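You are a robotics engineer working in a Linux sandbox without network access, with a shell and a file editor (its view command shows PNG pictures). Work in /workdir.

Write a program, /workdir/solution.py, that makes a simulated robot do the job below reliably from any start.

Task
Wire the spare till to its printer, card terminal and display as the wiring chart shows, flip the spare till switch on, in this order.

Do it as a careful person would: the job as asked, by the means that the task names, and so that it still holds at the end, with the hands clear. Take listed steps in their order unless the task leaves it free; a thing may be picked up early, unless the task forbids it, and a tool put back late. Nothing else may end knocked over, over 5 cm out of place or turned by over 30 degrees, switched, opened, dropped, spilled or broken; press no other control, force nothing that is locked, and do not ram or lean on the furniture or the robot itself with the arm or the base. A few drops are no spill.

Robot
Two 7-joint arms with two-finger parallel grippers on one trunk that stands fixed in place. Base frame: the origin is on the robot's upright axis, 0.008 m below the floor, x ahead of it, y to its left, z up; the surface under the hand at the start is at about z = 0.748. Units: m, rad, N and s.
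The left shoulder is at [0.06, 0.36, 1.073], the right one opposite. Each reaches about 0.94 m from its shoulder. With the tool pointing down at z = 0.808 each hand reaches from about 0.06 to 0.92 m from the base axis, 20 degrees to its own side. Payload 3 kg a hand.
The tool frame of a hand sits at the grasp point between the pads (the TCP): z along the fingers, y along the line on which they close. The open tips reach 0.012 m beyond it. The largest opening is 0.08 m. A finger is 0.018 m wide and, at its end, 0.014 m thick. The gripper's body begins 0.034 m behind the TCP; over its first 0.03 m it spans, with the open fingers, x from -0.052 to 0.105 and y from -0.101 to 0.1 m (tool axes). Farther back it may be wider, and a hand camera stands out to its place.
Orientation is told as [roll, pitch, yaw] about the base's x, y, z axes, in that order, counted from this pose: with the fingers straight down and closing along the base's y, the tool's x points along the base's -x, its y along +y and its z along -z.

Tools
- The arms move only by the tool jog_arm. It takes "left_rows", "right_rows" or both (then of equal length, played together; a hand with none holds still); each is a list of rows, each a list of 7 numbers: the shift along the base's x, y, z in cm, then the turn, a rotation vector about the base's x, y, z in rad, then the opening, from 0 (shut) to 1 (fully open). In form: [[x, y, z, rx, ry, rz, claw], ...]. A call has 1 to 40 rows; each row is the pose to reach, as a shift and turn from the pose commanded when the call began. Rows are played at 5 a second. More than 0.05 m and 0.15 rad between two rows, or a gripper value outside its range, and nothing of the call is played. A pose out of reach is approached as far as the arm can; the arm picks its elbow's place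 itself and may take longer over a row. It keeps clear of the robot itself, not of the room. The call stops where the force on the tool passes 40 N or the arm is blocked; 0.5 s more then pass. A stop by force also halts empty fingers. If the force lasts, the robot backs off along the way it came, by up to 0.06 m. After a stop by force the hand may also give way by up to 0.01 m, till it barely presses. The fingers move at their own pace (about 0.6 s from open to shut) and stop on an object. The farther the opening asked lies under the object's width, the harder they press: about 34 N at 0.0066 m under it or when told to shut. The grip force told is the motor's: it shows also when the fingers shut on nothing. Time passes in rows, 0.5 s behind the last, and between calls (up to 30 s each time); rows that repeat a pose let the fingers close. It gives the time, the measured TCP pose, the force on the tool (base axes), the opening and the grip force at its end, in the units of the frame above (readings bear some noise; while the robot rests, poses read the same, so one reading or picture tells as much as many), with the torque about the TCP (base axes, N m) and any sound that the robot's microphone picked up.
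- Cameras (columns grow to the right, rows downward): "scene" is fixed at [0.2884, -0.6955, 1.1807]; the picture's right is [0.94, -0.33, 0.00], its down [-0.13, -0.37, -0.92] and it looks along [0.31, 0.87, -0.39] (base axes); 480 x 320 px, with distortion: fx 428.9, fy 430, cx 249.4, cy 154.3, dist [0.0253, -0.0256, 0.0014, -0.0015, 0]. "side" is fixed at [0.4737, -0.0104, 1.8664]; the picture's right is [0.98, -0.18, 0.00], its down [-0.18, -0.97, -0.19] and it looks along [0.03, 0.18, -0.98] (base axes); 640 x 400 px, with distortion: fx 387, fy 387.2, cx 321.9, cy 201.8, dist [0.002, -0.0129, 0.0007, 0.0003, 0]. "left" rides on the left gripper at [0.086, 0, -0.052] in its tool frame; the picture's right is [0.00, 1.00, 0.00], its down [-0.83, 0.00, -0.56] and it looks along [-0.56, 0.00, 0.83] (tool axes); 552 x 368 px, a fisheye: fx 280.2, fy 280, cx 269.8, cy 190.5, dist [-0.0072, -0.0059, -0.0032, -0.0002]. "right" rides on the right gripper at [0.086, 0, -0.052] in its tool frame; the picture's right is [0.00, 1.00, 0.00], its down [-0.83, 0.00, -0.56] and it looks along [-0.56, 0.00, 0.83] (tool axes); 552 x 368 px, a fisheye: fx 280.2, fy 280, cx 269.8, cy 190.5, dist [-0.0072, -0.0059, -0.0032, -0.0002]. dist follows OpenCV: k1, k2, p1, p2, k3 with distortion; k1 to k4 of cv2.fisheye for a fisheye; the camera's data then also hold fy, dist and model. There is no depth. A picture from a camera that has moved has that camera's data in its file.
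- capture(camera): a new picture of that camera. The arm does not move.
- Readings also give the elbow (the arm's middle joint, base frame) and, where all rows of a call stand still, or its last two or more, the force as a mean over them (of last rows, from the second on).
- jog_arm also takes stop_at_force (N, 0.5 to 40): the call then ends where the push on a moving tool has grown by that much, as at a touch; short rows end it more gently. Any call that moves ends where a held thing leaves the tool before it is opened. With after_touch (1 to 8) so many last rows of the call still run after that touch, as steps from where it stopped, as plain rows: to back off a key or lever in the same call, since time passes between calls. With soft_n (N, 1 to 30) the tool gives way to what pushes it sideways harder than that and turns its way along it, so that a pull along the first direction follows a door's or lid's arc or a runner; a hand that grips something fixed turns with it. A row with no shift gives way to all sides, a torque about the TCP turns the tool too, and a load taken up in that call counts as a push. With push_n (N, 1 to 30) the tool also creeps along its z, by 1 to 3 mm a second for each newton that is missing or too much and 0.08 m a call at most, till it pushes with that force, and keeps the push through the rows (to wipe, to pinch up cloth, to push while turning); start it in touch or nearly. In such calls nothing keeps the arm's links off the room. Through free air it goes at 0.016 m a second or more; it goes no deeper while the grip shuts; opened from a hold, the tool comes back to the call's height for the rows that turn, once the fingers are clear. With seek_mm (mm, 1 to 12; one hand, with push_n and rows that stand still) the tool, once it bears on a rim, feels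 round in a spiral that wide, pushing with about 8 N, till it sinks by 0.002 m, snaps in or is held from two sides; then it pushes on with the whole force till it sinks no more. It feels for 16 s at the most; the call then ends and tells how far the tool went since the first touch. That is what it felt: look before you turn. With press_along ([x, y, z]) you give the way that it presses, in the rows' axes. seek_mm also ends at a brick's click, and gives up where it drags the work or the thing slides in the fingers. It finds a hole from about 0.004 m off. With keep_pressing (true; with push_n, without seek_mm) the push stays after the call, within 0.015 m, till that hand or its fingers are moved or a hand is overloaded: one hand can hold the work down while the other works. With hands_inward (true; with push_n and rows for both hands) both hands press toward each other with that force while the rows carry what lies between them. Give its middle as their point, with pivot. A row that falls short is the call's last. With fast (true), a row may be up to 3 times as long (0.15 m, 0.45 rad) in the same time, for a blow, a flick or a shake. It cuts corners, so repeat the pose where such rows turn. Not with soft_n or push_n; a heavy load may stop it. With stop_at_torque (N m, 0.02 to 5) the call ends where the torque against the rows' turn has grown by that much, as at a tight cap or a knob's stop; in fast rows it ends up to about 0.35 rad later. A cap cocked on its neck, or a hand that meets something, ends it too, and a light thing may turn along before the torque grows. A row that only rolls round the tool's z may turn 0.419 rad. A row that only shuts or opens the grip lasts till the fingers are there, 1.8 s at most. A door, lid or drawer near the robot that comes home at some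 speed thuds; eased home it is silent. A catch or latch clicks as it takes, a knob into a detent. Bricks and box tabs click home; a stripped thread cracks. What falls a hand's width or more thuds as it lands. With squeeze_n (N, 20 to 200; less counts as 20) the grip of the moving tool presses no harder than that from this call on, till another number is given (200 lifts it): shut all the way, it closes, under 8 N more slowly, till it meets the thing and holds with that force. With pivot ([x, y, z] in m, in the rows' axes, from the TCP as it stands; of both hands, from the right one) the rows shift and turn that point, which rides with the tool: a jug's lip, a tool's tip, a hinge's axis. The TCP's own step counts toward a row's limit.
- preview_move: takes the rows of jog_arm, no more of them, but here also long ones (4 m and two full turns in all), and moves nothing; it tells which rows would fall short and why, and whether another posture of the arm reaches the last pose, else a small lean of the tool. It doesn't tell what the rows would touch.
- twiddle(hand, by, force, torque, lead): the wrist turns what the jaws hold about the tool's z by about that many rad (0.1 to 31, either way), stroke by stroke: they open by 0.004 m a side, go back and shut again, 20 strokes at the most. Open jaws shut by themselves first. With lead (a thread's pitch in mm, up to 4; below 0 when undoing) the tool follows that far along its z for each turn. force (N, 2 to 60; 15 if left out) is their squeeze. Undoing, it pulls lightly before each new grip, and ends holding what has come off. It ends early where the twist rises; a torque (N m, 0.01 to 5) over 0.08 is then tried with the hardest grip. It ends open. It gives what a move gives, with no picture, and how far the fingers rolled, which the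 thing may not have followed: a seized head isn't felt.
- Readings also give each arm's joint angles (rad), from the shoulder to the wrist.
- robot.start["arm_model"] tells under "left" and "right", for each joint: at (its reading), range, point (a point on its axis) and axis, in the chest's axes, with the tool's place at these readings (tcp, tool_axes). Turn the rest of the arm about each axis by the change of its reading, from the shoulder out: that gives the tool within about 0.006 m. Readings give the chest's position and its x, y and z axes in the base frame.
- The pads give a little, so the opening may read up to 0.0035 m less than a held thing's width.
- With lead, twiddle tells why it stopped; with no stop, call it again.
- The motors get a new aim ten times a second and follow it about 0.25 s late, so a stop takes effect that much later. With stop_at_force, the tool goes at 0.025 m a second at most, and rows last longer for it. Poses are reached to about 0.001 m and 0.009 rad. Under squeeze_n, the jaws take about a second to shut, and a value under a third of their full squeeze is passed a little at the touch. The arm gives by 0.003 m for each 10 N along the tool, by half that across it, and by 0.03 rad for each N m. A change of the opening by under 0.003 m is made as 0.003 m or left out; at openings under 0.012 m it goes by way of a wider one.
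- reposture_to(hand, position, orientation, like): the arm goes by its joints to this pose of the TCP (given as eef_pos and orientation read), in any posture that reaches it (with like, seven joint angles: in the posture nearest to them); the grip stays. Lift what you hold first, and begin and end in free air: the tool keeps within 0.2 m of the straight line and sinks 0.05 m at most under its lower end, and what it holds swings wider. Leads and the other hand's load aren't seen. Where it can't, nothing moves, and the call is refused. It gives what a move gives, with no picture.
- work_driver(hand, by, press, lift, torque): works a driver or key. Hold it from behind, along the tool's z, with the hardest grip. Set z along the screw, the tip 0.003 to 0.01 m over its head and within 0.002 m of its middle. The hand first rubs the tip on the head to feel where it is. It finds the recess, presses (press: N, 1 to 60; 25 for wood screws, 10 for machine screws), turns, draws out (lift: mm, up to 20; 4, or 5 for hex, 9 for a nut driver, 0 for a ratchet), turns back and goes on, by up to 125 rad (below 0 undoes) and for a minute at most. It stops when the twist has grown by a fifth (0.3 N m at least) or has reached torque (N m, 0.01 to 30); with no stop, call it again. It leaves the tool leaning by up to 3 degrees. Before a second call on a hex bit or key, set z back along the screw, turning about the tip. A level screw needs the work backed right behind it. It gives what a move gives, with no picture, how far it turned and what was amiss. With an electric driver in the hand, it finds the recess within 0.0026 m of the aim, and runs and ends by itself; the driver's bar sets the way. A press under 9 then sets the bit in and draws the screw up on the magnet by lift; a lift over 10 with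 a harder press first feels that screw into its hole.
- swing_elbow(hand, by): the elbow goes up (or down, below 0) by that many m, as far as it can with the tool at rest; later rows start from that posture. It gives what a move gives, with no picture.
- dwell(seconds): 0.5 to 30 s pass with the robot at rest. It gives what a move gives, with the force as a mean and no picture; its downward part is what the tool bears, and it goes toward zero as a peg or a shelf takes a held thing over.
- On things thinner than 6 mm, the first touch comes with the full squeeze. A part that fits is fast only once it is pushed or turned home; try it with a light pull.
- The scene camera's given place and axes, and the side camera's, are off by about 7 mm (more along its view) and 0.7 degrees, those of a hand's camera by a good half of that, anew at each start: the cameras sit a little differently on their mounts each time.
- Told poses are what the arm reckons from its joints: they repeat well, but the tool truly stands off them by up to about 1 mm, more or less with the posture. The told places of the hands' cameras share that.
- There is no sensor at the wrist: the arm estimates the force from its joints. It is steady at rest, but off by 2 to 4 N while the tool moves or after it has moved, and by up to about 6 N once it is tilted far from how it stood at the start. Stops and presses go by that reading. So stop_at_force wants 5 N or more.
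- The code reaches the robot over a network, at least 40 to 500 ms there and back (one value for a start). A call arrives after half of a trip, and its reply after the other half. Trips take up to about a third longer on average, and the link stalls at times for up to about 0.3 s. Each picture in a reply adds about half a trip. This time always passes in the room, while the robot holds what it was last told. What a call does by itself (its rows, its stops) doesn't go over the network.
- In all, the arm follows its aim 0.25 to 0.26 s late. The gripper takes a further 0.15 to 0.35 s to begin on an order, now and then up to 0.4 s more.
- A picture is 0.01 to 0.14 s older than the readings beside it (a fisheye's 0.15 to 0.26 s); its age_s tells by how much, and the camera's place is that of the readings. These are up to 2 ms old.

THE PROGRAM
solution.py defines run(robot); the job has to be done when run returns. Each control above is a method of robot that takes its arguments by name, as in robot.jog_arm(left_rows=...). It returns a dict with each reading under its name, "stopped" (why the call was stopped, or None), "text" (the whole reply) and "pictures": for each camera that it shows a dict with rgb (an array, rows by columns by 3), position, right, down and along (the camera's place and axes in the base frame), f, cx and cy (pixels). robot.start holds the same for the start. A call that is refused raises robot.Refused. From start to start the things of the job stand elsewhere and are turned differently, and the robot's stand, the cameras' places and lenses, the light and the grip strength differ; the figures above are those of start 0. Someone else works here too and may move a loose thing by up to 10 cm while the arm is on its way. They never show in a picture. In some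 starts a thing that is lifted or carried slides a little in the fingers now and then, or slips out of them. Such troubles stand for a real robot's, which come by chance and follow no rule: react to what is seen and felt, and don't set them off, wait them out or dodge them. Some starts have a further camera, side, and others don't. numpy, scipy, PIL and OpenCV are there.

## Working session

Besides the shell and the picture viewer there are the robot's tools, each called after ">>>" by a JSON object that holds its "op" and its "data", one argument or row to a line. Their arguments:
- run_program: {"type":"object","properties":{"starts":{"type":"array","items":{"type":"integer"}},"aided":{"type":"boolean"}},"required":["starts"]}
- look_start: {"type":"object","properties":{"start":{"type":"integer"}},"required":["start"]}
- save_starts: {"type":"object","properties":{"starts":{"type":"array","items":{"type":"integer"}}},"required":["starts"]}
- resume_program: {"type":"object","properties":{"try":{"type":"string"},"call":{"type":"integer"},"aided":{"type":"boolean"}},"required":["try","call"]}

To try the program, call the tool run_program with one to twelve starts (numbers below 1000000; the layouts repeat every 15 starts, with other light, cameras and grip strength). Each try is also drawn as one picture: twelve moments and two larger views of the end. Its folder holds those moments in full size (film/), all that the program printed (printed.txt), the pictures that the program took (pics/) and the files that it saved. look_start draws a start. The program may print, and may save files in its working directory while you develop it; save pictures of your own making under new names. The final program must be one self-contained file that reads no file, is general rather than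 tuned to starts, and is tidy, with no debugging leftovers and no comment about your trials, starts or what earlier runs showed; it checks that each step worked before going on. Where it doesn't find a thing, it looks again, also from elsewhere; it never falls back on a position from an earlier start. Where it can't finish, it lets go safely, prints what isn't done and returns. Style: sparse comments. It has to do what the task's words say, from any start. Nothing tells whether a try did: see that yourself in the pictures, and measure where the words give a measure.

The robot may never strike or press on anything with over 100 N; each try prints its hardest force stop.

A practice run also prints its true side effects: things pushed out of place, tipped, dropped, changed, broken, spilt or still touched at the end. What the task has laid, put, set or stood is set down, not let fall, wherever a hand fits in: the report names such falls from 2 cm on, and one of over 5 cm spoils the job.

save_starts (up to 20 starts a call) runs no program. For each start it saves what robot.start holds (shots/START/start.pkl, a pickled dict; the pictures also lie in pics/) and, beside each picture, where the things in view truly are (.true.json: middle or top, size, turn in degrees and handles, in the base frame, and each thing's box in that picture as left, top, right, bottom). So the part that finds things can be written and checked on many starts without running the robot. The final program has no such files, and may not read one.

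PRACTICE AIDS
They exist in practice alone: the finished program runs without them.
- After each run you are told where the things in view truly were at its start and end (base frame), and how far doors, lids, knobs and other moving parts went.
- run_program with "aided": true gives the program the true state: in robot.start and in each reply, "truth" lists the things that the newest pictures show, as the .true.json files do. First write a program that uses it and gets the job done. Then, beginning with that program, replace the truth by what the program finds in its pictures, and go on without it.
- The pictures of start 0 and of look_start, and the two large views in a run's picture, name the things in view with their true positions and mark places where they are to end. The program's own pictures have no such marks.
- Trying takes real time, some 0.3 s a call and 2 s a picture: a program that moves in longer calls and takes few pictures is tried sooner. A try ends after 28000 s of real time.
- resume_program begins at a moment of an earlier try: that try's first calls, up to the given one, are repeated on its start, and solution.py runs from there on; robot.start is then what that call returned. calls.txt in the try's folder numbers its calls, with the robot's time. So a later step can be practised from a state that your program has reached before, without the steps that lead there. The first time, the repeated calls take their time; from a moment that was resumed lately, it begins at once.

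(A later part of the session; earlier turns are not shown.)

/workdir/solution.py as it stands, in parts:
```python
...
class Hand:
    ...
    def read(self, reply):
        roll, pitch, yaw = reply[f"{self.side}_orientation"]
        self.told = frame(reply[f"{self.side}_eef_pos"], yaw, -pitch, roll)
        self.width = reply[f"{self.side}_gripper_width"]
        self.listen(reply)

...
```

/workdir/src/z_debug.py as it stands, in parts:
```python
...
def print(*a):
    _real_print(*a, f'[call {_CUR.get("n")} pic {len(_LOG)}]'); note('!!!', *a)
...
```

>>> {"op": "run_program", "data": {
  "starts": [300,313,314,301,302,303,304,305,306,307,308,309]
}}

```text
start 300: the program ran to its end; ended at 489 s after 258 calls; force stops 0; side effects: none; picture: runs/016_start300/film.png
truly, at the start (base frame, m): blue lead middle [0.406, 0.452, 0.74]; blue plug middle [0.533, 0.559, 0.744], turned -94.0 degrees; blue plug middle [0.518, 0.33, 0.744], turned -94.0 degrees; yellow lead middle [0.51, 0.141, 0.741]; yellow plug middle [0.595, 0.286, 0.745], turned -74.0 degrees; yellow plug middle [0.66, 0.065, 0.745], turned -74.0 degrees; red lead middle [0.542, -0.153, 0.741]; red plug middle [0.663, -0.039, 0.744], turned -90.0 degrees; red plug middle [0.661, -0.269, 0.744], turned -90.0 degrees; spare till switch middle [0.806, 0.092, 0.801], turned to -12.0 degrees (shut -12.0, open 12.0)
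truly, at the end (base frame, m): blue lead middle [0.588, 0.328, 0.753]; blue plug middle [0.695, 0.453, 0.774], turned -84.0 degrees; blue plug middle [0.718, 0.234, 0.774], turned -84.0 degrees; yellow lead middle [0.616, 0.035, 0.753]; yellow plug middle [0.731, 0.135, 0.774], turned -84.0 degrees; yellow plug middle [0.75, -0.044, 0.774], turned -84.0 degrees; red lead middle [0.636, -0.063, 0.753]; red plug middle [0.734, 0.085, 0.774], turned -84.0 degrees; red plug middle [0.763, -0.184, 0.774], turned -84.0 degrees; spare till switch middle [0.807, 0.093, 0.801], turned to 12.0 degrees (shut -12.0, open 12.0)
truly, parts that move: spare till switch turns from -12 (shut) to 12 (open) degrees: -12 at the start, -12 to 12 on the way, 12 at the end
The till is wired and switched on.

start 313: the program ran to its end; ended at 435 s after 264 calls; force stops 0; side effects: none; picture: runs/016_start313/film.png
truly, at the start (base frame, m): blue lead middle [0.512, 0.337, 0.739]; blue plug middle [0.625, 0.459, 0.742], turned -87.0 degrees; blue plug middle [0.639, 0.229, 0.742], turned -87.0 degrees; yellow lead middle [0.47, 0.063, 0.739]; yellow plug middle [0.595, 0.174, 0.743], turned -92.0 degrees; yellow plug middle [0.589, -0.056, 0.743], turned -92.0 degrees; red lead middle [0.476, -0.165, 0.739]; red plug middle [0.632, -0.106, 0.743], turned -113.0 degrees; red plug middle [0.542, -0.318, 0.743], turned -113.0 degrees; spare till switch middle [0.804, -0.013, 0.799], turned to -12.0 degrees (shut -12.0, open 12.0)
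truly, at the end (base frame, m): blue lead middle [0.582, 0.22, 0.751]; blue plug middle [0.688, 0.345, 0.772], turned -83.0 degrees; blue plug middle [0.714, 0.127, 0.773], turned -83.0 degrees; yellow lead middle [0.616, -0.077, 0.751]; yellow plug middle [0.728, 0.028, 0.773], turned -83.0 degrees; yellow plug middle [0.75, -0.151, 0.773], turned -83.0 degrees; red lead middle [0.636, -0.17, 0.751]; red plug middle [0.732, -0.022, 0.773], turned -83.0 degrees; red plug middle [0.765, -0.29, 0.772], turned -83.0 degrees; spare till switch middle [0.805, -0.013, 0.799], turned to 12.0 degrees (shut -12.0, open 12.0)
truly, parts that move: spare till switch turns from -12 (shut) to 12 (open) degrees: -12 at the start, -12 to 12 on the way, 12 at the end
The till is wired and switched on.

start 314: the program ran to its end; ended at 304 s after 197 calls; force stops 0; side effects: none; picture: runs/016_start314/film.png
truly, at the start (base frame, m): blue lead middle [0.534, 0.273, 0.75]; blue plug middle [0.612, 0.419, 0.754], turned -72.0 degrees; blue plug middle [0.684, 0.201, 0.754], turned -72.0 degrees; yellow lead middle [0.566, -0.11, 0.75]; yellow plug middle [0.674, 0.018, 0.755], turned -83.0 degrees; yellow plug middle [0.701, -0.21, 0.755], turned -83.0 degrees; red lead middle [0.532, -0.194, 0.751]; red plug middle [0.664, -0.091, 0.754], turned -94.0 degrees; red plug middle [0.641, -0.32, 0.754], turned -96.0 degrees; spare till switch middle [0.812, -0.094, 0.811], turned to -12.0 degrees (shut -12.0, open 12.0)
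truly, at the end (base frame, m): blue lead middle [0.63, 0.171, 0.763]; blue plug middle [0.754, 0.278, 0.784], turned -92.0 degrees; blue plug middle [0.746, 0.059, 0.784], turned -92.0 degrees; yellow lead middle [0.616, -0.127, 0.762]; yellow plug middle [0.744, -0.041, 0.784], turned -92.0 degrees; yellow plug middle [0.738, -0.221, 0.784], turned -92.0 degrees; red lead middle [0.622, -0.223, 0.765]; red plug middle [0.74, -0.091, 0.784], turned -92.0 degrees; red plug middle [0.73, -0.361, 0.784], turned -92.0 degrees; spare till switch middle [0.813, -0.094, 0.811], turned to 12.0 degrees (shut -12.0, open 12.0)
truly, parts that move: spare till switch turns from -12 (shut) to 12 (open) degrees: -12 at the start, -12 to 12 on the way, 12 at the end
The till is wired and switched on.

start 301: the program ran to its end; ended at 408 s after 265 calls; force stops 0; side effects: none; picture: runs/016_start301/film.png
truly, at the start (base frame, m): blue lead middle [0.52, 0.316, 0.734]; blue plug middle [0.618, 0.449, 0.737], turned -81.0 degrees; blue plug middle [0.66, 0.223, 0.737], turned -83.0 degrees; yellow lead middle [0.562, 0.251, 0.735]; yellow plug middle [0.679, 0.366, 0.738], turned -87.0 degrees; yellow plug middle [0.691, 0.137, 0.738], turned -92.0 degrees; red lead middle [0.595, -0.22, 0.734]; red plug middle [0.7, -0.091, 0.738], turned -83.0 degrees; red plug middle [0.729, -0.319, 0.738], turned -83.0 degrees; spare till switch middle [0.808, 0.056, 0.794], turned to -12.0 degrees (shut -12.0, open 12.0)
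truly, at the end (base frame, m): blue lead middle [0.599, 0.3, 0.747]; blue plug middle [0.711, 0.42, 0.768], turned -86.0 degrees; blue plug middle [0.726, 0.2, 0.768], turned -86.0 degrees; yellow lead middle [0.616, 0.009, 0.746]; yellow plug middle [0.735, 0.101, 0.768], turned -86.0 degrees; yellow plug middle [0.746, -0.079, 0.768], turned -87.0 degrees; red lead middle [0.632, -0.092, 0.748]; red plug middle [0.736, 0.051, 0.768], turned -87.0 degrees; red plug middle [0.754, -0.219, 0.767], turned -86.0 degrees; spare till switch middle [0.809, 0.056, 0.794], turned to 12.0 degrees (shut -12.0, open 12.0)
truly, parts that move: spare till switch turns from -12 (shut) to 12 (open) degrees: -12 at the start, -12 to 12 on the way, 12 at the end
The till is wired and switched on.

start 302: the program ran to its end; ended at 373 s after 243 calls; force stops 0; side effects: none; picture: runs/016_start302/film.png
truly, at the start (base frame, m): blue lead middle [0.59, 0.382, 0.741]; blue plug middle [0.706, 0.501, 0.744], turned -88.0 degrees; blue plug middle [0.715, 0.271, 0.744], turned -88.0 degrees; yellow lead middle [0.532, 0.143, 0.741]; yellow plug middle [0.681, 0.221, 0.745], turned -105.0 degrees; yellow plug middle [0.619, 0.0, 0.745], turned -105.0 degrees; red lead middle [0.575, -0.212, 0.741]; red plug middle [0.681, -0.084, 0.745], turned -83.0 degrees; red plug middle [0.708, -0.312, 0.745], turned -83.0 degrees; spare till switch middle [0.824, -0.03, 0.801], turned to -12.0 degrees (shut -12.0, open 12.0)
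truly, at the end (base frame, m): blue lead middle [0.629, 0.226, 0.754]; blue plug middle [0.747, 0.34, 0.775], turned -89.0 degrees; blue plug middle [0.75, 0.119, 0.775], turned -89.0 degrees; yellow lead middle [0.63, -0.069, 0.754]; yellow plug middle [0.753, 0.02, 0.775], turned -89.0 degrees; yellow plug middle [0.755, -0.161, 0.775], turned -89.0 degrees; red lead middle [0.64, -0.165, 0.754]; red plug middle [0.752, -0.03, 0.775], turned -89.0 degrees; red plug middle [0.755, -0.301, 0.775], turned -89.0 degrees; spare till switch middle [0.825, -0.03, 0.801], turned to 12.0 degrees (shut -12.0, open 12.0)
truly, parts that move: spare till switch turns from -12 (shut) to 12 (open) degrees: -12 at the start, -12 to 12 on the way, 12 at the end
The till is wired and switched on.

start 303: the program ran to its end; ended at 466 s after 280 calls; force stops 0; side effects: none; picture: runs/016_start303/film.png
truly, at the start (base frame, m): blue lead middle [0.62, 0.372, 0.739]; blue plug middle [0.766, 0.451, 0.742], turned -105.0 degrees; blue plug middle [0.705, 0.229, 0.742], turned -105.0 degrees; yellow lead middle [0.566, 0.027, 0.739]; yellow plug middle [0.68, 0.15, 0.743], turned -86.0 degrees; yellow plug middle [0.695, -0.079, 0.743], turned -86.0 degrees; red lead middle [0.437, -0.165, 0.735]; red plug middle [0.592, -0.106, 0.743], turned -113.0 degrees; red plug middle [0.502, -0.318, 0.743], turned -113.0 degrees; spare till switch middle [0.817, -0.126, 0.799], turned to -12.0 degrees (shut -12.0, open 12.0)
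truly, at the end (base frame, m): blue lead middle [0.621, 0.129, 0.752]; blue plug middle [0.74, 0.243, 0.773], turned -89.0 degrees; blue plug middle [0.743, 0.023, 0.773], turned -89.0 degrees; yellow lead middle [0.623, -0.17, 0.752]; yellow plug middle [0.746, -0.077, 0.773], turned -89.0 degrees; yellow plug middle [0.748, -0.257, 0.773], turned -89.0 degrees; red lead middle [0.633, -0.264, 0.751]; red plug middle [0.745, -0.127, 0.773], turned -89.0 degrees; red plug middle [0.748, -0.397, 0.773], turned -89.0 degrees; spare till switch middle [0.818, -0.126, 0.799], turned to 12.0 degrees (shut -12.0, open 12.0)
truly, parts that move: spare till switch turns from -12 (shut) to 12 (open) degrees: -12 at the start, -12 to 12 on the way, 12 at the end
The till is wired and switched on.

start 304: the program ran to its end; ended at 369 s after 221 calls; force stops 0; side effects: none; picture: runs/016_start304/film.png
truly, at the start (base frame, m): blue lead middle [0.567, 0.443, 0.746]; blue plug middle [0.72, 0.509, 0.749], turned -111.0 degrees; blue plug middle [0.64, 0.293, 0.749], turned -110.0 degrees; yellow lead middle [0.518, -0.019, 0.746]; yellow plug middle [0.632, 0.063, 0.75], turned -91.0 degrees; yellow plug middle [0.629, -0.167, 0.75], turned -91.0 degrees; red lead middle [0.415, -0.211, 0.743]; red plug middle [0.466, -0.053, 0.75], turned -61.0 degrees; red plug middle [0.576, -0.255, 0.75], turned -61.0 degrees; spare till switch middle [0.797, -0.042, 0.806], turned to -12.0 degrees (shut -12.0, open 12.0)
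truly, at the end (base frame, m): blue lead middle [0.623, 0.228, 0.758]; blue plug middle [0.751, 0.332, 0.779], turned -94.0 degrees; blue plug middle [0.735, 0.113, 0.779], turned -94.0 degrees; yellow lead middle [0.61, -0.037, 0.758]; yellow plug middle [0.73, 0.013, 0.779], turned -94.0 degrees; yellow plug middle [0.718, -0.167, 0.779], turned -94.0 degrees; red lead middle [0.603, -0.165, 0.758]; red plug middle [0.725, -0.037, 0.779], turned -94.0 degrees; red plug middle [0.706, -0.306, 0.78], turned -94.0 degrees; spare till switch middle [0.798, -0.042, 0.806], turned to 12.0 degrees (shut -12.0, open 12.0)
truly, parts that move: spare till switch turns from -12 (shut) to 12 (open) degrees: -12 at the start, -12 to 12 on the way, 12 at the end
The till is wired and switched on.

start 305: the program ran to its end; ended at 538 s after 313 calls; force stops 0; side effects: none; picture: runs/016_start305/film.png
truly, at the start (base frame, m): blue lead middle [0.452, 0.2, 0.745]; blue plug middle [0.598, 0.267, 0.747], turned -111.0 degrees; blue plug middle [0.532, 0.048, 0.748], turned -112.0 degrees; yellow lead middle [0.499, 0.046, 0.744]; yellow plug middle [0.639, 0.139, 0.748], turned -100.0 degrees; yellow plug middle [0.6, -0.087, 0.748], turned -100.0 degrees; red lead middle [0.515, -0.373, 0.744]; red plug middle [0.55, -0.21, 0.748], turned -56.0 degrees; red plug middle [0.679, -0.4, 0.748], turned -56.0 degrees; spare till switch middle [0.791, -0.089, 0.804], turned to -12.0 degrees (shut -12.0, open 12.0)
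truly, at the end (base frame, m): blue lead middle [0.591, 0.163, 0.757]; blue plug middle [0.707, 0.278, 0.778], turned -88.0 degrees; blue plug middle [0.714, 0.058, 0.778], turned -88.0 degrees; yellow lead middle [0.598, -0.13, 0.756]; yellow plug middle [0.719, -0.041, 0.778], turned -88.0 degrees; yellow plug middle [0.725, -0.221, 0.778], turned -88.0 degrees; red lead middle [0.61, -0.231, 0.758]; red plug middle [0.719, -0.091, 0.778], turned -88.0 degrees; red plug middle [0.728, -0.361, 0.778], turned -88.0 degrees; spare till switch middle [0.792, -0.089, 0.804], turned to 12.0 degrees (shut -12.0, open 12.0)
truly, parts that move: spare till switch turns from -12 (shut) to 12 (open) degrees: -12 at the start, -12 to 12 on the way, 12 at the end
The till is wired and switched on.

start 306: the program ran to its end; ended at 475 s after 251 calls; force stops 0; side effects: none; picture: runs/016_start306/film.png
truly, at the start (base frame, m): blue lead middle [0.502, 0.299, 0.748]; blue plug middle [0.619, 0.417, 0.751], turned -88.0 degrees; blue plug middle [0.626, 0.187, 0.751], turned -88.0 degrees; yellow lead middle [0.5, 0.096, 0.749]; yellow plug middle [0.599, 0.232, 0.752], turned -79.0 degrees; yellow plug middle [0.642, 0.006, 0.752], turned -79.0 degrees; red lead middle [0.536, -0.203, 0.748]; red plug middle [0.605, -0.052, 0.752], turned -68.0 degrees; red plug middle [0.69, -0.266, 0.752], turned -68.0 degrees; spare till switch middle [0.818, 0.006, 0.808], turned to -12.0 degrees (shut -12.0, open 12.0)
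truly, at the end (base frame, m): blue lead middle [0.634, 0.269, 0.76]; blue plug middle [0.757, 0.378, 0.782], turned -92.0 degrees; blue plug middle [0.751, 0.158, 0.781], turned -92.0 degrees; yellow lead middle [0.622, -0.025, 0.76]; yellow plug middle [0.75, 0.058, 0.781], turned -92.0 degrees; yellow plug middle [0.744, -0.122, 0.781], turned -92.0 degrees; red lead middle [0.629, -0.122, 0.76]; red plug middle [0.746, 0.008, 0.781], turned -92.0 degrees; red plug middle [0.738, -0.262, 0.781], turned -92.0 degrees; spare till switch middle [0.819, 0.006, 0.808], turned to 12.0 degrees (shut -12.0, open 12.0)
truly, parts that move: spare till switch turns from -12 (shut) to 12 (open) degrees: -12 at the start, -12 to 12 on the way, 12 at the end
The till is wired and switched on.

start 307: the program ran to its end; ended at 494 s after 242 calls; force stops 0; side effects: none; picture: runs/016_start307/film.png
truly, at the start (base frame, m): blue lead middle [0.467, 0.331, 0.751]; blue plug middle [0.624, 0.385, 0.754], turned -115.0 degrees; blue plug middle [0.528, 0.176, 0.754], turned -115.0 degrees; yellow lead middle [0.611, 0.111, 0.751]; yellow plug middle [0.743, 0.214, 0.755], turned -95.0 degrees; yellow plug middle [0.721, -0.015, 0.755], turned -95.0 degrees; red lead middle [0.595, -0.254, 0.751]; red plug middle [0.728, -0.154, 0.754], turned -97.0 degrees; red plug middle [0.701, -0.382, 0.754], turned -97.0 degrees; spare till switch middle [0.836, -0.08, 0.811], turned to -12.0 degrees (shut -12.0, open 12.0)
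truly, at the end (base frame, m): blue lead middle [0.621, 0.159, 0.763]; blue plug middle [0.73, 0.281, 0.784], turned -85.0 degrees; blue plug middle [0.751, 0.063, 0.784], turned -85.0 degrees; yellow lead middle [0.646, -0.136, 0.763]; yellow plug middle [0.762, -0.037, 0.784], turned -85.0 degrees; yellow plug middle [0.779, -0.216, 0.784], turned -85.0 degrees; red lead middle [0.665, -0.233, 0.763]; red plug middle [0.765, -0.086, 0.784], turned -85.0 degrees; red plug middle [0.79, -0.356, 0.784], turned -85.0 degrees; spare till switch middle [0.837, -0.08, 0.811], turned to 12.0 degrees (shut -12.0, open 12.0)
truly, parts that move: spare till switch turns from -12 (shut) to 12 (open) degrees: -12 at the start, -12 to 12 on the way, 12 at the end
The till is wired and switched on.

start 308: the program ran to its end; ended at 463 s after 299 calls; force stops 0; side effects: none; picture: runs/016_start308/film.png
truly, at the start (base frame, m): blue lead middle [0.481, 0.247, 0.736]; blue plug middle [0.568, 0.389, 0.739], turned -75.0 degrees; blue plug middle [0.627, 0.167, 0.739], turned -75.0 degrees; yellow lead middle [0.534, 0.132, 0.735]; yellow plug middle [0.678, 0.219, 0.74], turned -102.0 degrees; yellow plug middle [0.629, -0.006, 0.74], turned -102.0 degrees; red lead middle [0.493, -0.211, 0.735]; red plug middle [0.538, -0.051, 0.739], turned -59.0 degrees; red plug middle [0.655, -0.249, 0.739], turned -59.0 degrees; spare till switch middle [0.808, 0.012, 0.796], turned to -12.0 degrees (shut -12.0, open 12.0)
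truly, at the end (base frame, m): blue lead middle [0.627, 0.278, 0.748]; blue plug middle [0.752, 0.385, 0.769], turned -92.0 degrees; blue plug middle [0.743, 0.165, 0.769], turned -92.0 degrees; yellow lead middle [0.613, -0.017, 0.748]; yellow plug middle [0.741, 0.065, 0.769], turned -93.0 degrees; yellow plug middle [0.733, -0.115, 0.769], turned -92.0 degrees; red lead middle [0.618, -0.116, 0.748]; red plug middle [0.737, 0.015, 0.769], turned -92.0 degrees; red plug middle [0.725, -0.254, 0.769], turned -92.0 degrees; spare till switch middle [0.81, 0.012, 0.796], turned to 12.0 degrees (shut -12.0, open 12.0)
truly, parts that move: spare till switch turns from -12 (shut) to 12 (open) degrees: -12 at the start, -12 to 12 on the way, 12 at the end
The till is wired and switched on.

start 309: the program ran to its end; ended at 592 s after 280 calls; force stops 0; side effects: none; picture: runs/016_start309/film.png
truly, at the start (base frame, m): blue lead middle [0.598, 0.444, 0.741]; blue plug middle [0.753, 0.505, 0.745], turned -112.0 degrees; blue plug middle [0.666, 0.292, 0.745], turned -112.0 degrees; yellow lead middle [0.497, 0.08, 0.742]; yellow plug middle [0.654, 0.166, 0.746], turned -99.0 degrees; yellow plug middle [0.578, -0.058, 0.746], turned -102.0 degrees; red lead middle [0.441, -0.132, 0.739]; red plug middle [0.562, -0.018, 0.745], turned -93.0 degrees; red plug middle [0.559, -0.249, 0.745], turned -91.0 degrees; spare till switch middle [0.815, -0.041, 0.802], turned to -12.0 degrees (shut -12.0, open 12.0)
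truly, at the end (base frame, m): blue lead middle [0.627, 0.22, 0.753]; blue plug middle [0.749, 0.33, 0.775], turned -91.0 degrees; blue plug middle [0.746, 0.11, 0.775], turned -91.0 degrees; yellow lead middle [0.621, -0.079, 0.754]; yellow plug middle [0.746, 0.01, 0.775], turned -91.0 degrees; yellow plug middle [0.743, -0.17, 0.775], turned -91.0 degrees; red lead middle [0.628, -0.174, 0.753]; red plug middle [0.743, -0.04, 0.775], turned -91.0 degrees; red plug middle [0.739, -0.31, 0.775], turned -91.0 degrees; spare till switch middle [0.816, -0.041, 0.802], turned to 12.0 degrees (shut -12.0, open 12.0)
truly, parts that move: spare till switch turns from -12 (shut) to 12 (open) degrees: -12 at the start, -12 to 12 on the way, 12 at the end
The till is wired and switched on.
```

View /workdir/runs/016_start309/film.png

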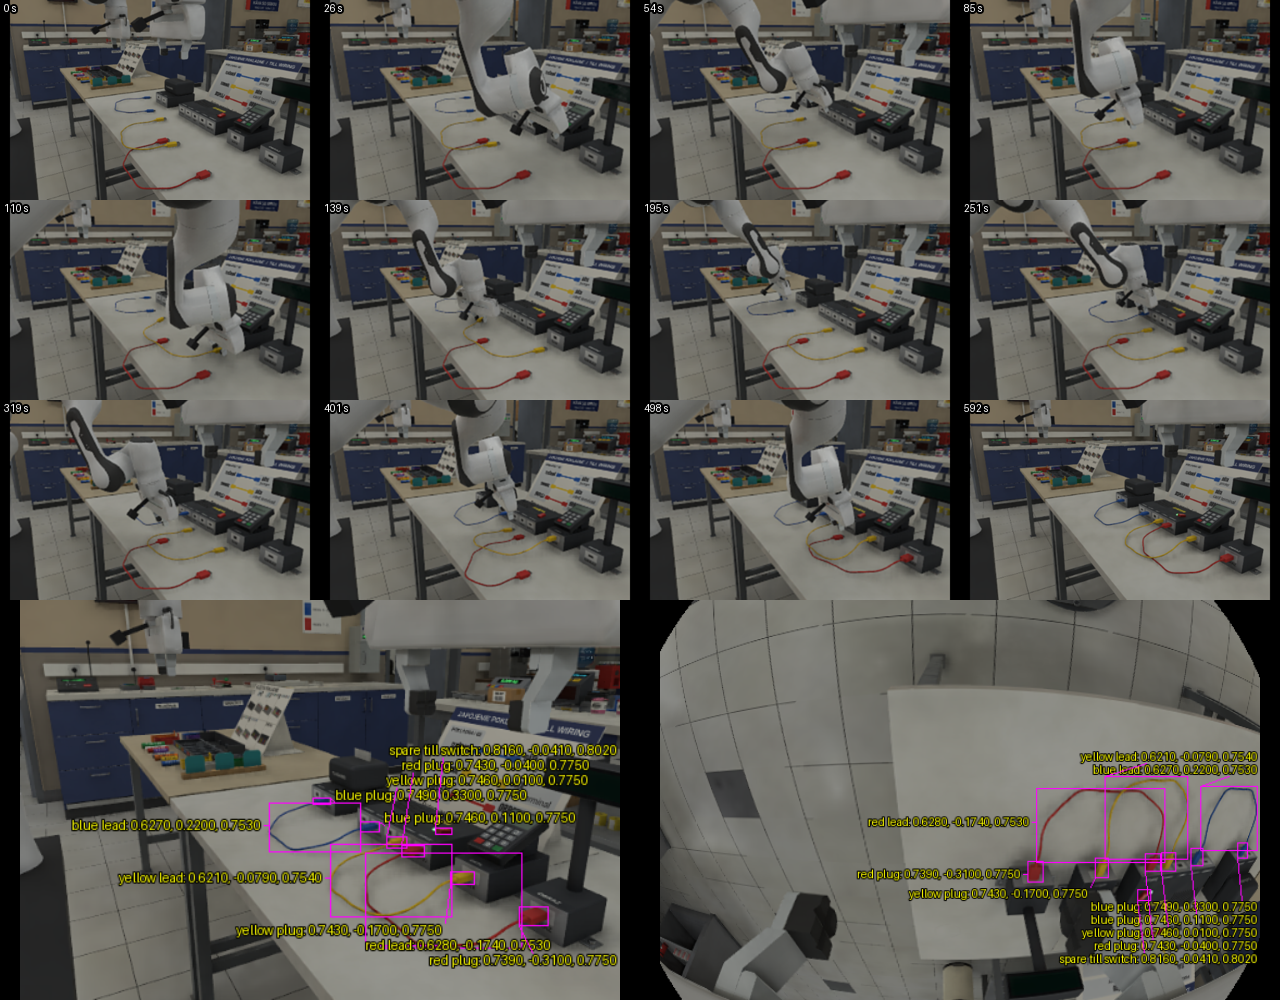

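```bash
cd /workdir && cp solution.py final_016.py && ls runs/016_start309/pics | head -30; python3 - <<'E'
import glob, json, numpy as np, cv2
from PIL import Image
print(open(sorted(glob.glob('shots/3/pics/000_side.json')+glob.glob('shots/3/pics/000_scene.json'))[0]).read())
print([ (s, len(glob.glob(f'shots/{s}/pics/000_side.png'))) for s in range(20)])
E
```

```text
000_left.json
000_left.png
000_right.json
000_right.png
000_scene.json
000_scene.png
000_side.json
000_side.png
003_right.json
003_right.png
006_right.json
006_right.png
009_right.json
009_right.png
011_right.json
011_right.png
014_right.json
014_right.png
016_right.json
016_right.png
019_right.json
019_right.png
021_right.json
021_right.png
025_left.json
025_left.png
028_left.json
028_left.png
030_left.json
030_left.png
{"position": [0.5232, -0.8914, 1.131], "right": [0.9966, -0.0825, 0.0], "down": [-0.0225, -0.2718, -0.9621], "along": [0.0794, 0.9588, -0.2728], "f": 374.7, "cx": 249.4, "cy": 154.3, "fy": 375.7, "dist": [0.0253, -0.0256, 0.0014, -0.0015, 0], "model": "radial", "age_s": 0.041}
[(0, 1), (1, 1), (2, 1), (3, 1), (4, 1), (5, 1), (6, 1), (7, 1), (8, 1), (9, 1), (10, 1), (11, 1), (12, 1), (13, 1), (14, 1), (15, 1), (16, 1), (17, 1), (18, 1), (19, 1)]
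```

```bash
cd /workdir && python3 - <<'E'
import glob, json, numpy as np, cv2
from PIL import Image
tiles=[]
for s in range(15):
    c=json.load(open(f'shots/{s}/pics/000_side.json')); t=json.load(open(f'shots/{s}/pics/000_scene.true.json'))
    c=json.load(open(f'shots/{s}/pics/000_scene.json'))
    sw=[x for x in t['things'] if 'switch' in x['name']]
    p=np.array(sw[0]['centre'] if sw else [0.81,0,0.8])+(0.2,0.1,0.08)-c['position']
    u=p@c['right']/(p@c['along'])*c['f']+c['cx']; v=p@c['down']/(p@c['along'])*c['f']+c['cy']
    im=Image.open(f'shots/{s}/pics/000_scene.png').convert('RGB').crop((int(u-80),int(v-70),int(u+80),int(v+90))).resize((320,320),Image.BICUBIC)
    tiles.append(np.clip(np.array(im)*1.4,0,255).astype(np.uint8))
Image.fromarray(np.vstack([np.hstack(tiles[i:i+5]) for i in (0,5,10)])).save('v/charts.png')
E
```

```text
(no output)
```

View /workdir/v/charts.png

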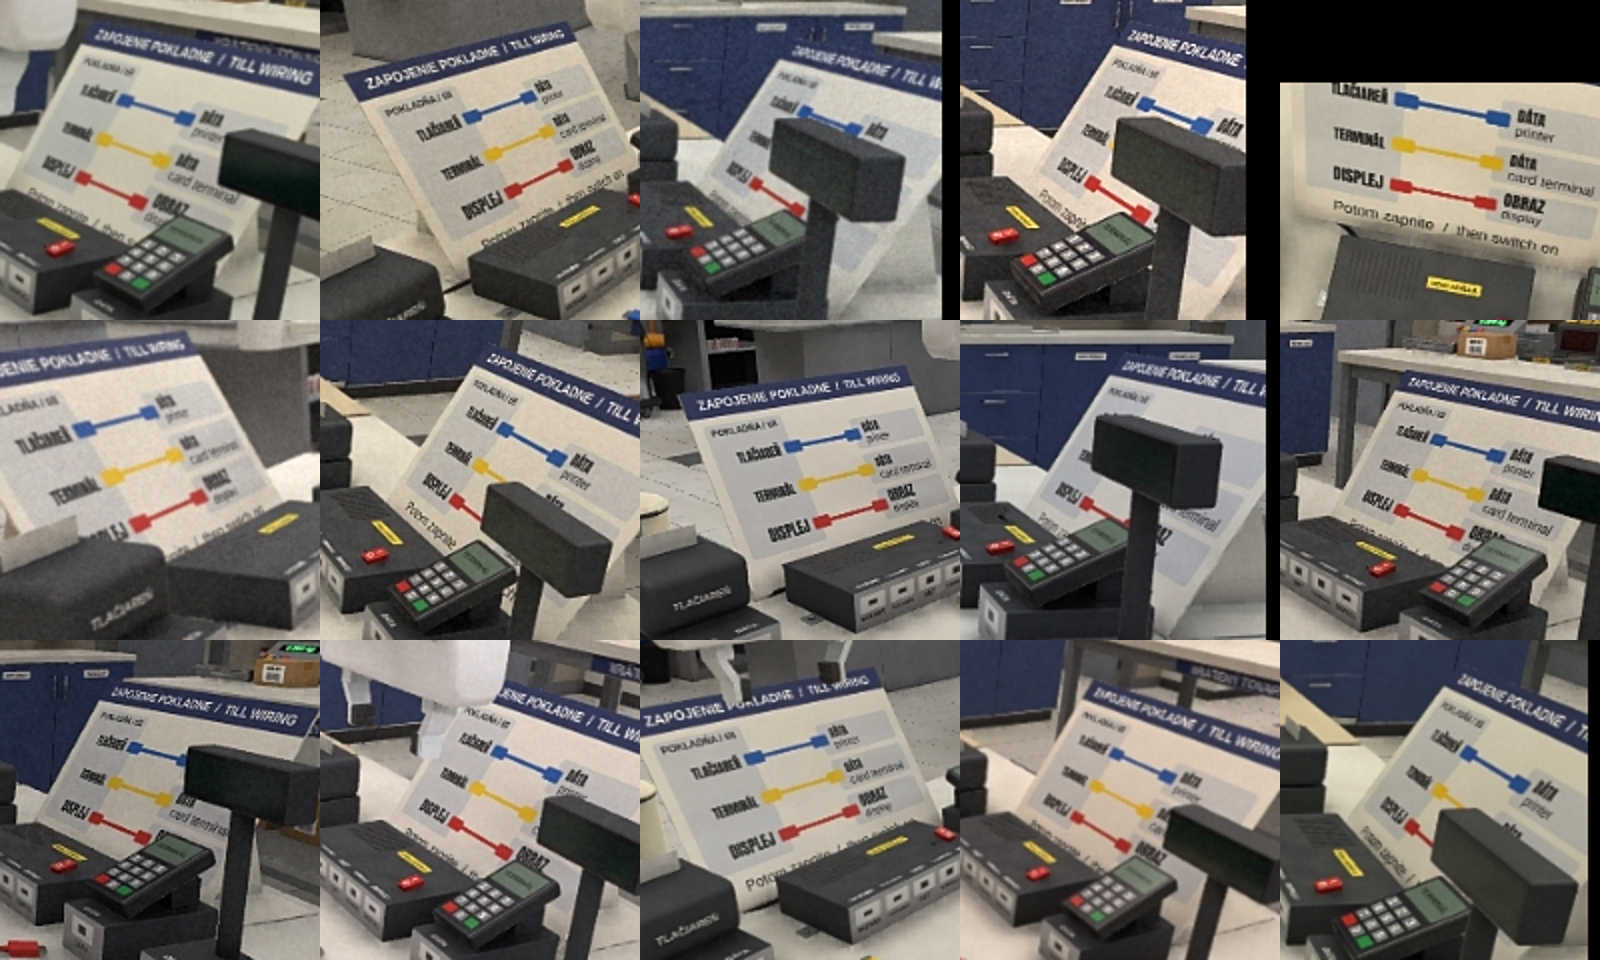

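>>> {"op": "run_program", "data": {
  "starts": [310,311,312,48211,90377,123458,271828,314159,505050,666013,777779,918274]
}}

```text
start 310: the program ran to its end; ended at 527 s after 296 calls; force stops 0; side effects: none; picture: runs/017_start310/film.png
truly, at the start (base frame, m): blue lead middle [0.426, 0.211, 0.737]; blue plug middle [0.516, 0.35, 0.741], turned -77.0 degrees; blue plug middle [0.57, 0.127, 0.741], turned -77.0 degrees; yellow lead middle [0.5, 0.104, 0.738]; yellow plug middle [0.653, 0.173, 0.742], turned -109.0 degrees; yellow plug middle [0.578, -0.045, 0.742], turned -109.0 degrees; red lead middle [0.537, -0.177, 0.738]; red plug middle [0.69, -0.11, 0.742], turned -110.0 degrees; red plug middle [0.611, -0.327, 0.742], turned -110.0 degrees; spare till switch middle [0.792, -0.012, 0.798], turned to -12.0 degrees (shut -12.0, open 12.0)
truly, at the end (base frame, m): blue lead middle [0.589, 0.237, 0.751]; blue plug middle [0.704, 0.355, 0.772], turned -87.0 degrees; blue plug middle [0.714, 0.135, 0.772], turned -87.0 degrees; yellow lead middle [0.6, -0.06, 0.751]; yellow plug middle [0.72, 0.035, 0.772], turned -87.0 degrees; yellow plug middle [0.728, -0.144, 0.772], turned -87.0 degrees; red lead middle [0.614, -0.156, 0.751]; red plug middle [0.721, -0.015, 0.772], turned -87.0 degrees; red plug middle [0.733, -0.284, 0.772], turned -87.0 degrees; spare till switch middle [0.794, -0.011, 0.798], turned to 12.0 degrees (shut -12.0, open 12.0)
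truly, parts that move: spare till switch turns from -12 (shut) to 12 (open) degrees: -12 at the start, -12 to 12 on the way, 12 at the end
The till is wired and switched on.

start 311: the program ran to its end; ended at 444 s after 285 calls; force stops 0; side effects: none; picture: runs/017_start311/film.png
truly, at the start (base frame, m): blue lead middle [0.456, 0.268, 0.741]; blue plug middle [0.578, 0.383, 0.748], turned -90.0 degrees; blue plug middle [0.573, 0.151, 0.749], turned -92.0 degrees; yellow lead middle [0.551, 0.073, 0.745]; yellow plug middle [0.684, 0.176, 0.749], turned -96.0 degrees; yellow plug middle [0.661, -0.053, 0.749], turned -96.0 degrees; red lead middle [0.574, -0.254, 0.745]; red plug middle [0.715, -0.166, 0.749], turned -102.0 degrees; red plug middle [0.668, -0.391, 0.749], turned -102.0 degrees; spare till switch middle [0.829, -0.029, 0.805], turned to -12.0 degrees (shut -12.0, open 12.0)
truly, at the end (base frame, m): blue lead middle [0.639, 0.23, 0.758]; blue plug middle [0.76, 0.342, 0.779], turned -91.0 degrees; blue plug middle [0.758, 0.122, 0.779], turned -91.0 degrees; yellow lead middle [0.633, -0.063, 0.757]; yellow plug middle [0.759, 0.022, 0.779], turned -91.0 degrees; yellow plug middle [0.757, -0.158, 0.779], turned -91.0 degrees; red lead middle [0.641, -0.163, 0.759]; red plug middle [0.757, -0.028, 0.779], turned -90.0 degrees; red plug middle [0.754, -0.298, 0.779], turned -91.0 degrees; spare till switch middle [0.83, -0.029, 0.805], turned to 12.0 degrees (shut -12.0, open 12.0)
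truly, parts that move: spare till switch turns from -12 (shut) to 12 (open) degrees: -12 at the start, -12 to 12 on the way, 12 at the end
The till is wired and switched on.

start 312: the program ran to its end; ended at 607 s after 282 calls; force stops 0; side effects: none; picture: runs/017_start312/film.png
truly, at the start (base frame, m): blue lead middle [0.433, 0.223, 0.744]; blue plug middle [0.557, 0.332, 0.753], turned -92.0 degrees; blue plug middle [0.55, 0.103, 0.753], turned -95.0 degrees; yellow lead middle [0.538, 0.125, 0.75]; yellow plug middle [0.691, 0.194, 0.754], turned -109.0 degrees; yellow plug middle [0.616, -0.023, 0.754], turned -109.0 degrees; red lead middle [0.503, -0.138, 0.75]; red plug middle [0.658, -0.077, 0.753], turned -112.0 degrees; red plug middle [0.572, -0.29, 0.753], turned -112.0 degrees; spare till switch middle [0.804, -0.065, 0.81], turned to -12.0 degrees (shut -12.0, open 12.0)
truly, at the end (base frame, m): blue lead middle [0.624, 0.201, 0.762]; blue plug middle [0.748, 0.308, 0.783], turned -93.0 degrees; blue plug middle [0.739, 0.088, 0.783], turned -93.0 degrees; yellow lead middle [0.608, -0.097, 0.762]; yellow plug middle [0.736, -0.012, 0.783], turned -93.0 degrees; yellow plug middle [0.728, -0.192, 0.783], turned -93.0 degrees; red lead middle [0.613, -0.193, 0.762]; red plug middle [0.732, -0.062, 0.783], turned -93.0 degrees; red plug middle [0.72, -0.331, 0.783], turned -93.0 degrees; spare till switch middle [0.805, -0.065, 0.81], turned to 12.0 degrees (shut -12.0, open 12.0)
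truly, parts that move: spare till switch turns from -12 (shut) to 12 (open) degrees: -12 at the start, -12 to 12 on the way, 12 at the end
The till is wired and switched on.

start 48211: the program ran to its end; ended at 447 s after 263 calls; force stops 0; side effects: none; picture: runs/017_start48211/film.png
truly, at the start (base frame, m): blue lead middle [0.52, 0.316, 0.738]; blue plug middle [0.618, 0.449, 0.741], turned -81.0 degrees; blue plug middle [0.66, 0.223, 0.741], turned -83.0 degrees; yellow lead middle [0.562, 0.251, 0.739]; yellow plug middle [0.679, 0.366, 0.742], turned -87.0 degrees; yellow plug middle [0.691, 0.137, 0.742], turned -92.0 degrees; red lead middle [0.595, -0.22, 0.738]; red plug middle [0.7, -0.091, 0.741], turned -83.0 degrees; red plug middle [0.729, -0.319, 0.741], turned -83.0 degrees; spare till switch middle [0.808, 0.056, 0.798], turned to -12.0 degrees (shut -12.0, open 12.0)
truly, at the end (base frame, m): blue lead middle [0.599, 0.3, 0.75]; blue plug middle [0.711, 0.42, 0.771], turned -86.0 degrees; blue plug middle [0.726, 0.2, 0.771], turned -86.0 degrees; yellow lead middle [0.616, 0.008, 0.749]; yellow plug middle [0.735, 0.101, 0.771], turned -86.0 degrees; yellow plug middle [0.747, -0.078, 0.771], turned -87.0 degrees; red lead middle [0.632, -0.092, 0.751]; red plug middle [0.736, 0.051, 0.771], turned -86.0 degrees; red plug middle [0.754, -0.219, 0.771], turned -86.0 degrees; spare till switch middle [0.809, 0.056, 0.798], turned to 12.0 degrees (shut -12.0, open 12.0)
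truly, parts that move: spare till switch turns from -12 (shut) to 12 (open) degrees: -12 at the start, -12 to 12 on the way, 12 at the end
The till is wired and switched on.

start 90377: the program ran to its end; ended at 419 s after 258 calls; force stops 0; side effects: none; picture: runs/017_start90377/film.png
truly, at the start (base frame, m): blue lead middle [0.59, 0.382, 0.736]; blue plug middle [0.706, 0.501, 0.739], turned -88.0 degrees; blue plug middle [0.715, 0.271, 0.739], turned -88.0 degrees; yellow lead middle [0.532, 0.143, 0.736]; yellow plug middle [0.681, 0.221, 0.74], turned -105.0 degrees; yellow plug middle [0.619, 0.0, 0.74], turned -105.0 degrees; red lead middle [0.575, -0.212, 0.736]; red plug middle [0.681, -0.084, 0.74], turned -83.0 degrees; red plug middle [0.708, -0.312, 0.74], turned -83.0 degrees; spare till switch middle [0.824, -0.03, 0.796], turned to -12.0 degrees (shut -12.0, open 12.0)
truly, at the end (base frame, m): blue lead middle [0.629, 0.226, 0.749]; blue plug middle [0.747, 0.34, 0.77], turned -89.0 degrees; blue plug middle [0.75, 0.119, 0.77], turned -89.0 degrees; yellow lead middle [0.63, -0.068, 0.749]; yellow plug middle [0.753, 0.02, 0.77], turned -89.0 degrees; yellow plug middle [0.756, -0.16, 0.77], turned -89.0 degrees; red lead middle [0.64, -0.165, 0.749]; red plug middle [0.752, -0.03, 0.77], turned -89.0 degrees; red plug middle [0.755, -0.301, 0.77], turned -89.0 degrees; spare till switch middle [0.825, -0.03, 0.796], turned to 12.0 degrees (shut -12.0, open 12.0)
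truly, parts that move: spare till switch turns from -12 (shut) to 12 (open) degrees: -12 at the start, -12 to 12 on the way, 12 at the end
The till is wired and switched on.

start 123458: the program ran to its end; ended at 488 s after 294 calls; force stops 0; side effects: none; picture: runs/017_start123458/film.png
truly, at the start (base frame, m): blue lead middle [0.481, 0.247, 0.738]; blue plug middle [0.568, 0.389, 0.741], turned -75.0 degrees; blue plug middle [0.627, 0.167, 0.741], turned -75.0 degrees; yellow lead middle [0.534, 0.132, 0.737]; yellow plug middle [0.678, 0.218, 0.742], turned -102.0 degrees; yellow plug middle [0.629, -0.006, 0.742], turned -102.0 degrees; red lead middle [0.493, -0.212, 0.737]; red plug middle [0.538, -0.051, 0.741], turned -59.0 degrees; red plug middle [0.655, -0.249, 0.741], turned -59.0 degrees; spare till switch middle [0.808, 0.012, 0.798], turned to -12.0 degrees (shut -12.0, open 12.0)
truly, at the end (base frame, m): blue lead middle [0.627, 0.278, 0.75]; blue plug middle [0.752, 0.385, 0.771], turned -92.0 degrees; blue plug middle [0.743, 0.165, 0.771], turned -92.0 degrees; yellow lead middle [0.613, -0.019, 0.75]; yellow plug middle [0.741, 0.065, 0.771], turned -92.0 degrees; yellow plug middle [0.733, -0.115, 0.771], turned -92.0 degrees; red lead middle [0.618, -0.116, 0.75]; red plug middle [0.737, 0.015, 0.771], turned -92.0 degrees; red plug middle [0.725, -0.254, 0.771], turned -93.0 degrees; spare till switch middle [0.81, 0.012, 0.798], turned to 12.0 degrees (shut -12.0, open 12.0)
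truly, parts that move: spare till switch turns from -12 (shut) to 12 (open) degrees: -12 at the start, -12 to 12 on the way, 12 at the end
The till is wired and switched on.

start 271828: the program ran to its end; ended at 455 s after 265 calls; force stops 0; side effects: none; picture: runs/017_start271828/film.png
truly, at the start (base frame, m): blue lead middle [0.512, 0.337, 0.74]; blue plug middle [0.625, 0.459, 0.743], turned -87.0 degrees; blue plug middle [0.639, 0.229, 0.743], turned -87.0 degrees; yellow lead middle [0.47, 0.062, 0.74]; yellow plug middle [0.595, 0.174, 0.744], turned -92.0 degrees; yellow plug middle [0.589, -0.056, 0.744], turned -92.0 degrees; red lead middle [0.476, -0.165, 0.739]; red plug middle [0.632, -0.107, 0.744], turned -113.0 degrees; red plug middle [0.542, -0.318, 0.744], turned -113.0 degrees; spare till switch middle [0.804, -0.013, 0.8], turned to -12.0 degrees (shut -12.0, open 12.0)
truly, at the end (base frame, m): blue lead middle [0.582, 0.219, 0.752]; blue plug middle [0.688, 0.345, 0.773], turned -83.0 degrees; blue plug middle [0.714, 0.127, 0.773], turned -83.0 degrees; yellow lead middle [0.616, -0.077, 0.752]; yellow plug middle [0.728, 0.028, 0.773], turned -83.0 degrees; yellow plug middle [0.75, -0.151, 0.773], turned -83.0 degrees; red lead middle [0.637, -0.171, 0.752]; red plug middle [0.732, -0.022, 0.773], turned -83.0 degrees; red plug middle [0.765, -0.29, 0.773], turned -83.0 degrees; spare till switch middle [0.805, -0.013, 0.8], turned to 12.0 degrees (shut -12.0, open 12.0)
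truly, parts that move: spare till switch turns from -12 (shut) to 12 (open) degrees: -12 at the start, -12 to 12 on the way, 12 at the end
The till is wired and switched on.

start 314159: the program ran to its end; ended at 304 s after 200 calls; force stops 0; side effects: none; picture: runs/017_start314159/film.png
truly, at the start (base frame, m): blue lead middle [0.534, 0.273, 0.735]; blue plug middle [0.612, 0.419, 0.738], turned -72.0 degrees; blue plug middle [0.684, 0.201, 0.738], turned -72.0 degrees; yellow lead middle [0.566, -0.11, 0.735]; yellow plug middle [0.674, 0.018, 0.739], turned -83.0 degrees; yellow plug middle [0.701, -0.21, 0.739], turned -83.0 degrees; red lead middle [0.532, -0.194, 0.736]; red plug middle [0.664, -0.091, 0.738], turned -94.0 degrees; red plug middle [0.641, -0.32, 0.738], turned -96.0 degrees; spare till switch middle [0.812, -0.094, 0.795], turned to -12.0 degrees (shut -12.0, open 12.0)
truly, at the end (base frame, m): blue lead middle [0.63, 0.171, 0.747]; blue plug middle [0.754, 0.279, 0.768], turned -92.0 degrees; blue plug middle [0.746, 0.059, 0.768], turned -92.0 degrees; yellow lead middle [0.616, -0.127, 0.746]; yellow plug middle [0.744, -0.041, 0.768], turned -92.0 degrees; yellow plug middle [0.738, -0.221, 0.768], turned -92.0 degrees; red lead middle [0.622, -0.223, 0.748]; red plug middle [0.74, -0.091, 0.768], turned -92.0 degrees; red plug middle [0.731, -0.361, 0.768], turned -92.0 degrees; spare till switch middle [0.813, -0.094, 0.795], turned to 12.0 degrees (shut -12.0, open 12.0)
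truly, parts that move: spare till switch turns from -12 (shut) to 12 (open) degrees: -12 at the start, -12 to 12 on the way, 12 at the end
The till is wired and switched on.

start 505050: the program ran to its end; ended at 439 s after 253 calls; force stops 0; side effects: none; picture: runs/017_start505050/film.png
truly, at the start (base frame, m): blue lead middle [0.406, 0.452, 0.736]; blue plug middle [0.533, 0.559, 0.74], turned -94.0 degrees; blue plug middle [0.518, 0.33, 0.74], turned -94.0 degrees; yellow lead middle [0.51, 0.141, 0.737]; yellow plug middle [0.595, 0.286, 0.741], turned -74.0 degrees; yellow plug middle [0.66, 0.065, 0.741], turned -74.0 degrees; red lead middle [0.542, -0.153, 0.737]; red plug middle [0.663, -0.039, 0.741], turned -90.0 degrees; red plug middle [0.661, -0.269, 0.741], turned -90.0 degrees; spare till switch middle [0.806, 0.093, 0.797], turned to -12.0 degrees (shut -12.0, open 12.0)
truly, at the end (base frame, m): blue lead middle [0.588, 0.329, 0.75]; blue plug middle [0.695, 0.453, 0.771], turned -84.0 degrees; blue plug middle [0.718, 0.234, 0.771], turned -84.0 degrees; yellow lead middle [0.616, 0.036, 0.749]; yellow plug middle [0.731, 0.135, 0.771], turned -84.0 degrees; yellow plug middle [0.75, -0.044, 0.77], turned -84.0 degrees; red lead middle [0.636, -0.062, 0.75]; red plug middle [0.734, 0.085, 0.771], turned -84.0 degrees; red plug middle [0.763, -0.183, 0.771], turned -84.0 degrees; spare till switch middle [0.807, 0.093, 0.797], turned to 12.0 degrees (shut -12.0, open 12.0)
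truly, parts that move: spare till switch turns from -12 (shut) to 12 (open) degrees: -12 at the start, -12 to 12 on the way, 12 at the end
The till is wired and switched on.

start 666013: the program ran to its end; ended at 406 s after 263 calls; force stops 0; side effects: none; picture: runs/017_start666013/film.png
truly, at the start (base frame, m): blue lead middle [0.512, 0.337, 0.74]; blue plug middle [0.625, 0.459, 0.743], turned -87.0 degrees; blue plug middle [0.639, 0.229, 0.743], turned -87.0 degrees; yellow lead middle [0.47, 0.063, 0.74]; yellow plug middle [0.595, 0.174, 0.744], turned -92.0 degrees; yellow plug middle [0.589, -0.056, 0.744], turned -92.0 degrees; red lead middle [0.476, -0.165, 0.74]; red plug middle [0.632, -0.106, 0.744], turned -113.0 degrees; red plug middle [0.542, -0.318, 0.744], turned -113.0 degrees; spare till switch middle [0.804, -0.013, 0.8], turned to -12.0 degrees (shut -12.0, open 12.0)
truly, at the end (base frame, m): blue lead middle [0.582, 0.22, 0.752]; blue plug middle [0.688, 0.345, 0.774], turned -83.0 degrees; blue plug middle [0.714, 0.127, 0.773], turned -83.0 degrees; yellow lead middle [0.616, -0.076, 0.752]; yellow plug middle [0.728, 0.028, 0.774], turned -83.0 degrees; yellow plug middle [0.75, -0.151, 0.774], turned -83.0 degrees; red lead middle [0.637, -0.171, 0.752]; red plug middle [0.732, -0.022, 0.774], turned -83.0 degrees; red plug middle [0.765, -0.29, 0.774], turned -83.0 degrees; spare till switch middle [0.805, -0.013, 0.8], turned to 12.0 degrees (shut -12.0, open 12.0)
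truly, parts that move: spare till switch turns from -12 (shut) to 12 (open) degrees: -12 at the start, -12 to 12 on the way, 12 at the end
The till is wired and switched on.

start 777779: the program ran to its end; ended at 337 s after 199 calls; force stops 0; side effects: none; picture: runs/017_start777779/film.png
truly, at the start (base frame, m): blue lead middle [0.534, 0.273, 0.736]; blue plug middle [0.612, 0.419, 0.739], turned -72.0 degrees; blue plug middle [0.684, 0.201, 0.739], turned -72.0 degrees; yellow lead middle [0.566, -0.11, 0.736]; yellow plug middle [0.674, 0.018, 0.74], turned -83.0 degrees; yellow plug middle [0.701, -0.21, 0.74], turned -83.0 degrees; red lead middle [0.532, -0.194, 0.737]; red plug middle [0.664, -0.091, 0.74], turned -94.0 degrees; red plug middle [0.641, -0.32, 0.74], turned -96.0 degrees; spare till switch middle [0.812, -0.094, 0.796], turned to -12.0 degrees (shut -12.0, open 12.0)
truly, at the end (base frame, m): blue lead middle [0.63, 0.171, 0.749]; blue plug middle [0.754, 0.278, 0.77], turned -92.0 degrees; blue plug middle [0.746, 0.059, 0.77], turned -92.0 degrees; yellow lead middle [0.616, -0.128, 0.748]; yellow plug middle [0.744, -0.041, 0.77], turned -92.0 degrees; yellow plug middle [0.738, -0.221, 0.77], turned -92.0 degrees; red lead middle [0.622, -0.223, 0.75]; red plug middle [0.74, -0.091, 0.77], turned -92.0 degrees; red plug middle [0.73, -0.361, 0.77], turned -92.0 degrees; spare till switch middle [0.813, -0.094, 0.796], turned to 12.0 degrees (shut -12.0, open 12.0)
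truly, parts that move: spare till switch turns from -12 (shut) to 12 (open) degrees: -12 at the start, -12 to 12 on the way, 12 at the end
The till is wired and switched on.

start 918274: the program ran to its end; ended at 341 s after 221 calls; force stops 0; side effects: none; picture: runs/017_start918274/film.png
truly, at the start (base frame, m): blue lead middle [0.567, 0.443, 0.746]; blue plug middle [0.72, 0.509, 0.749], turned -111.0 degrees; blue plug middle [0.64, 0.293, 0.749], turned -110.0 degrees; yellow lead middle [0.518, -0.019, 0.746]; yellow plug middle [0.632, 0.063, 0.75], turned -91.0 degrees; yellow plug middle [0.629, -0.167, 0.75], turned -91.0 degrees; red lead middle [0.415, -0.211, 0.743]; red plug middle [0.466, -0.053, 0.75], turned -61.0 degrees; red plug middle [0.576, -0.255, 0.75], turned -61.0 degrees; spare till switch middle [0.797, -0.042, 0.806], turned to -12.0 degrees (shut -12.0, open 12.0)
truly, at the end (base frame, m): blue lead middle [0.623, 0.229, 0.759]; blue plug middle [0.751, 0.332, 0.779], turned -94.0 degrees; blue plug middle [0.735, 0.113, 0.779], turned -94.0 degrees; yellow lead middle [0.61, -0.037, 0.758]; yellow plug middle [0.73, 0.013, 0.78], turned -94.0 degrees; yellow plug middle [0.718, -0.167, 0.779], turned -94.0 degrees; red lead middle [0.603, -0.165, 0.758]; red plug middle [0.725, -0.037, 0.779], turned -94.0 degrees; red plug middle [0.706, -0.306, 0.779], turned -94.0 degrees; spare till switch middle [0.798, -0.042, 0.806], turned to 12.0 degrees (shut -12.0, open 12.0)
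truly, parts that move: spare till switch turns from -12 (shut) to 12 (open) degrees: -12 at the start, -12 to 12 on the way, 12 at the end
The till is wired and switched on.
```

```bash
cd /workdir && ls runs/017_start310/film | tail -4; python3 - <<'E'
import glob, numpy as np
from PIL import Image, ImageDraw
tiles=[]
for d in sorted(glob.glob('runs/017_*')):
    f=sorted(glob.glob(d+'/pics/*_right.png')+glob.glob(d+'/pics/*_left.png'))[-1]
    im=Image.open(f).convert('RGB').resize((414,276)); ImageDraw.Draw(im).text((5,5),d[9:],fill=(255,255,0))
    tiles.append(np.array(im))
Image.fromarray(np.vstack([np.hstack(tiles[i:i+4]) for i in (0,4,8)])).save('v/ends.png')
E
```

```text
08_270s.png
09_352s.png
10_438s.png
11_527s.png
```

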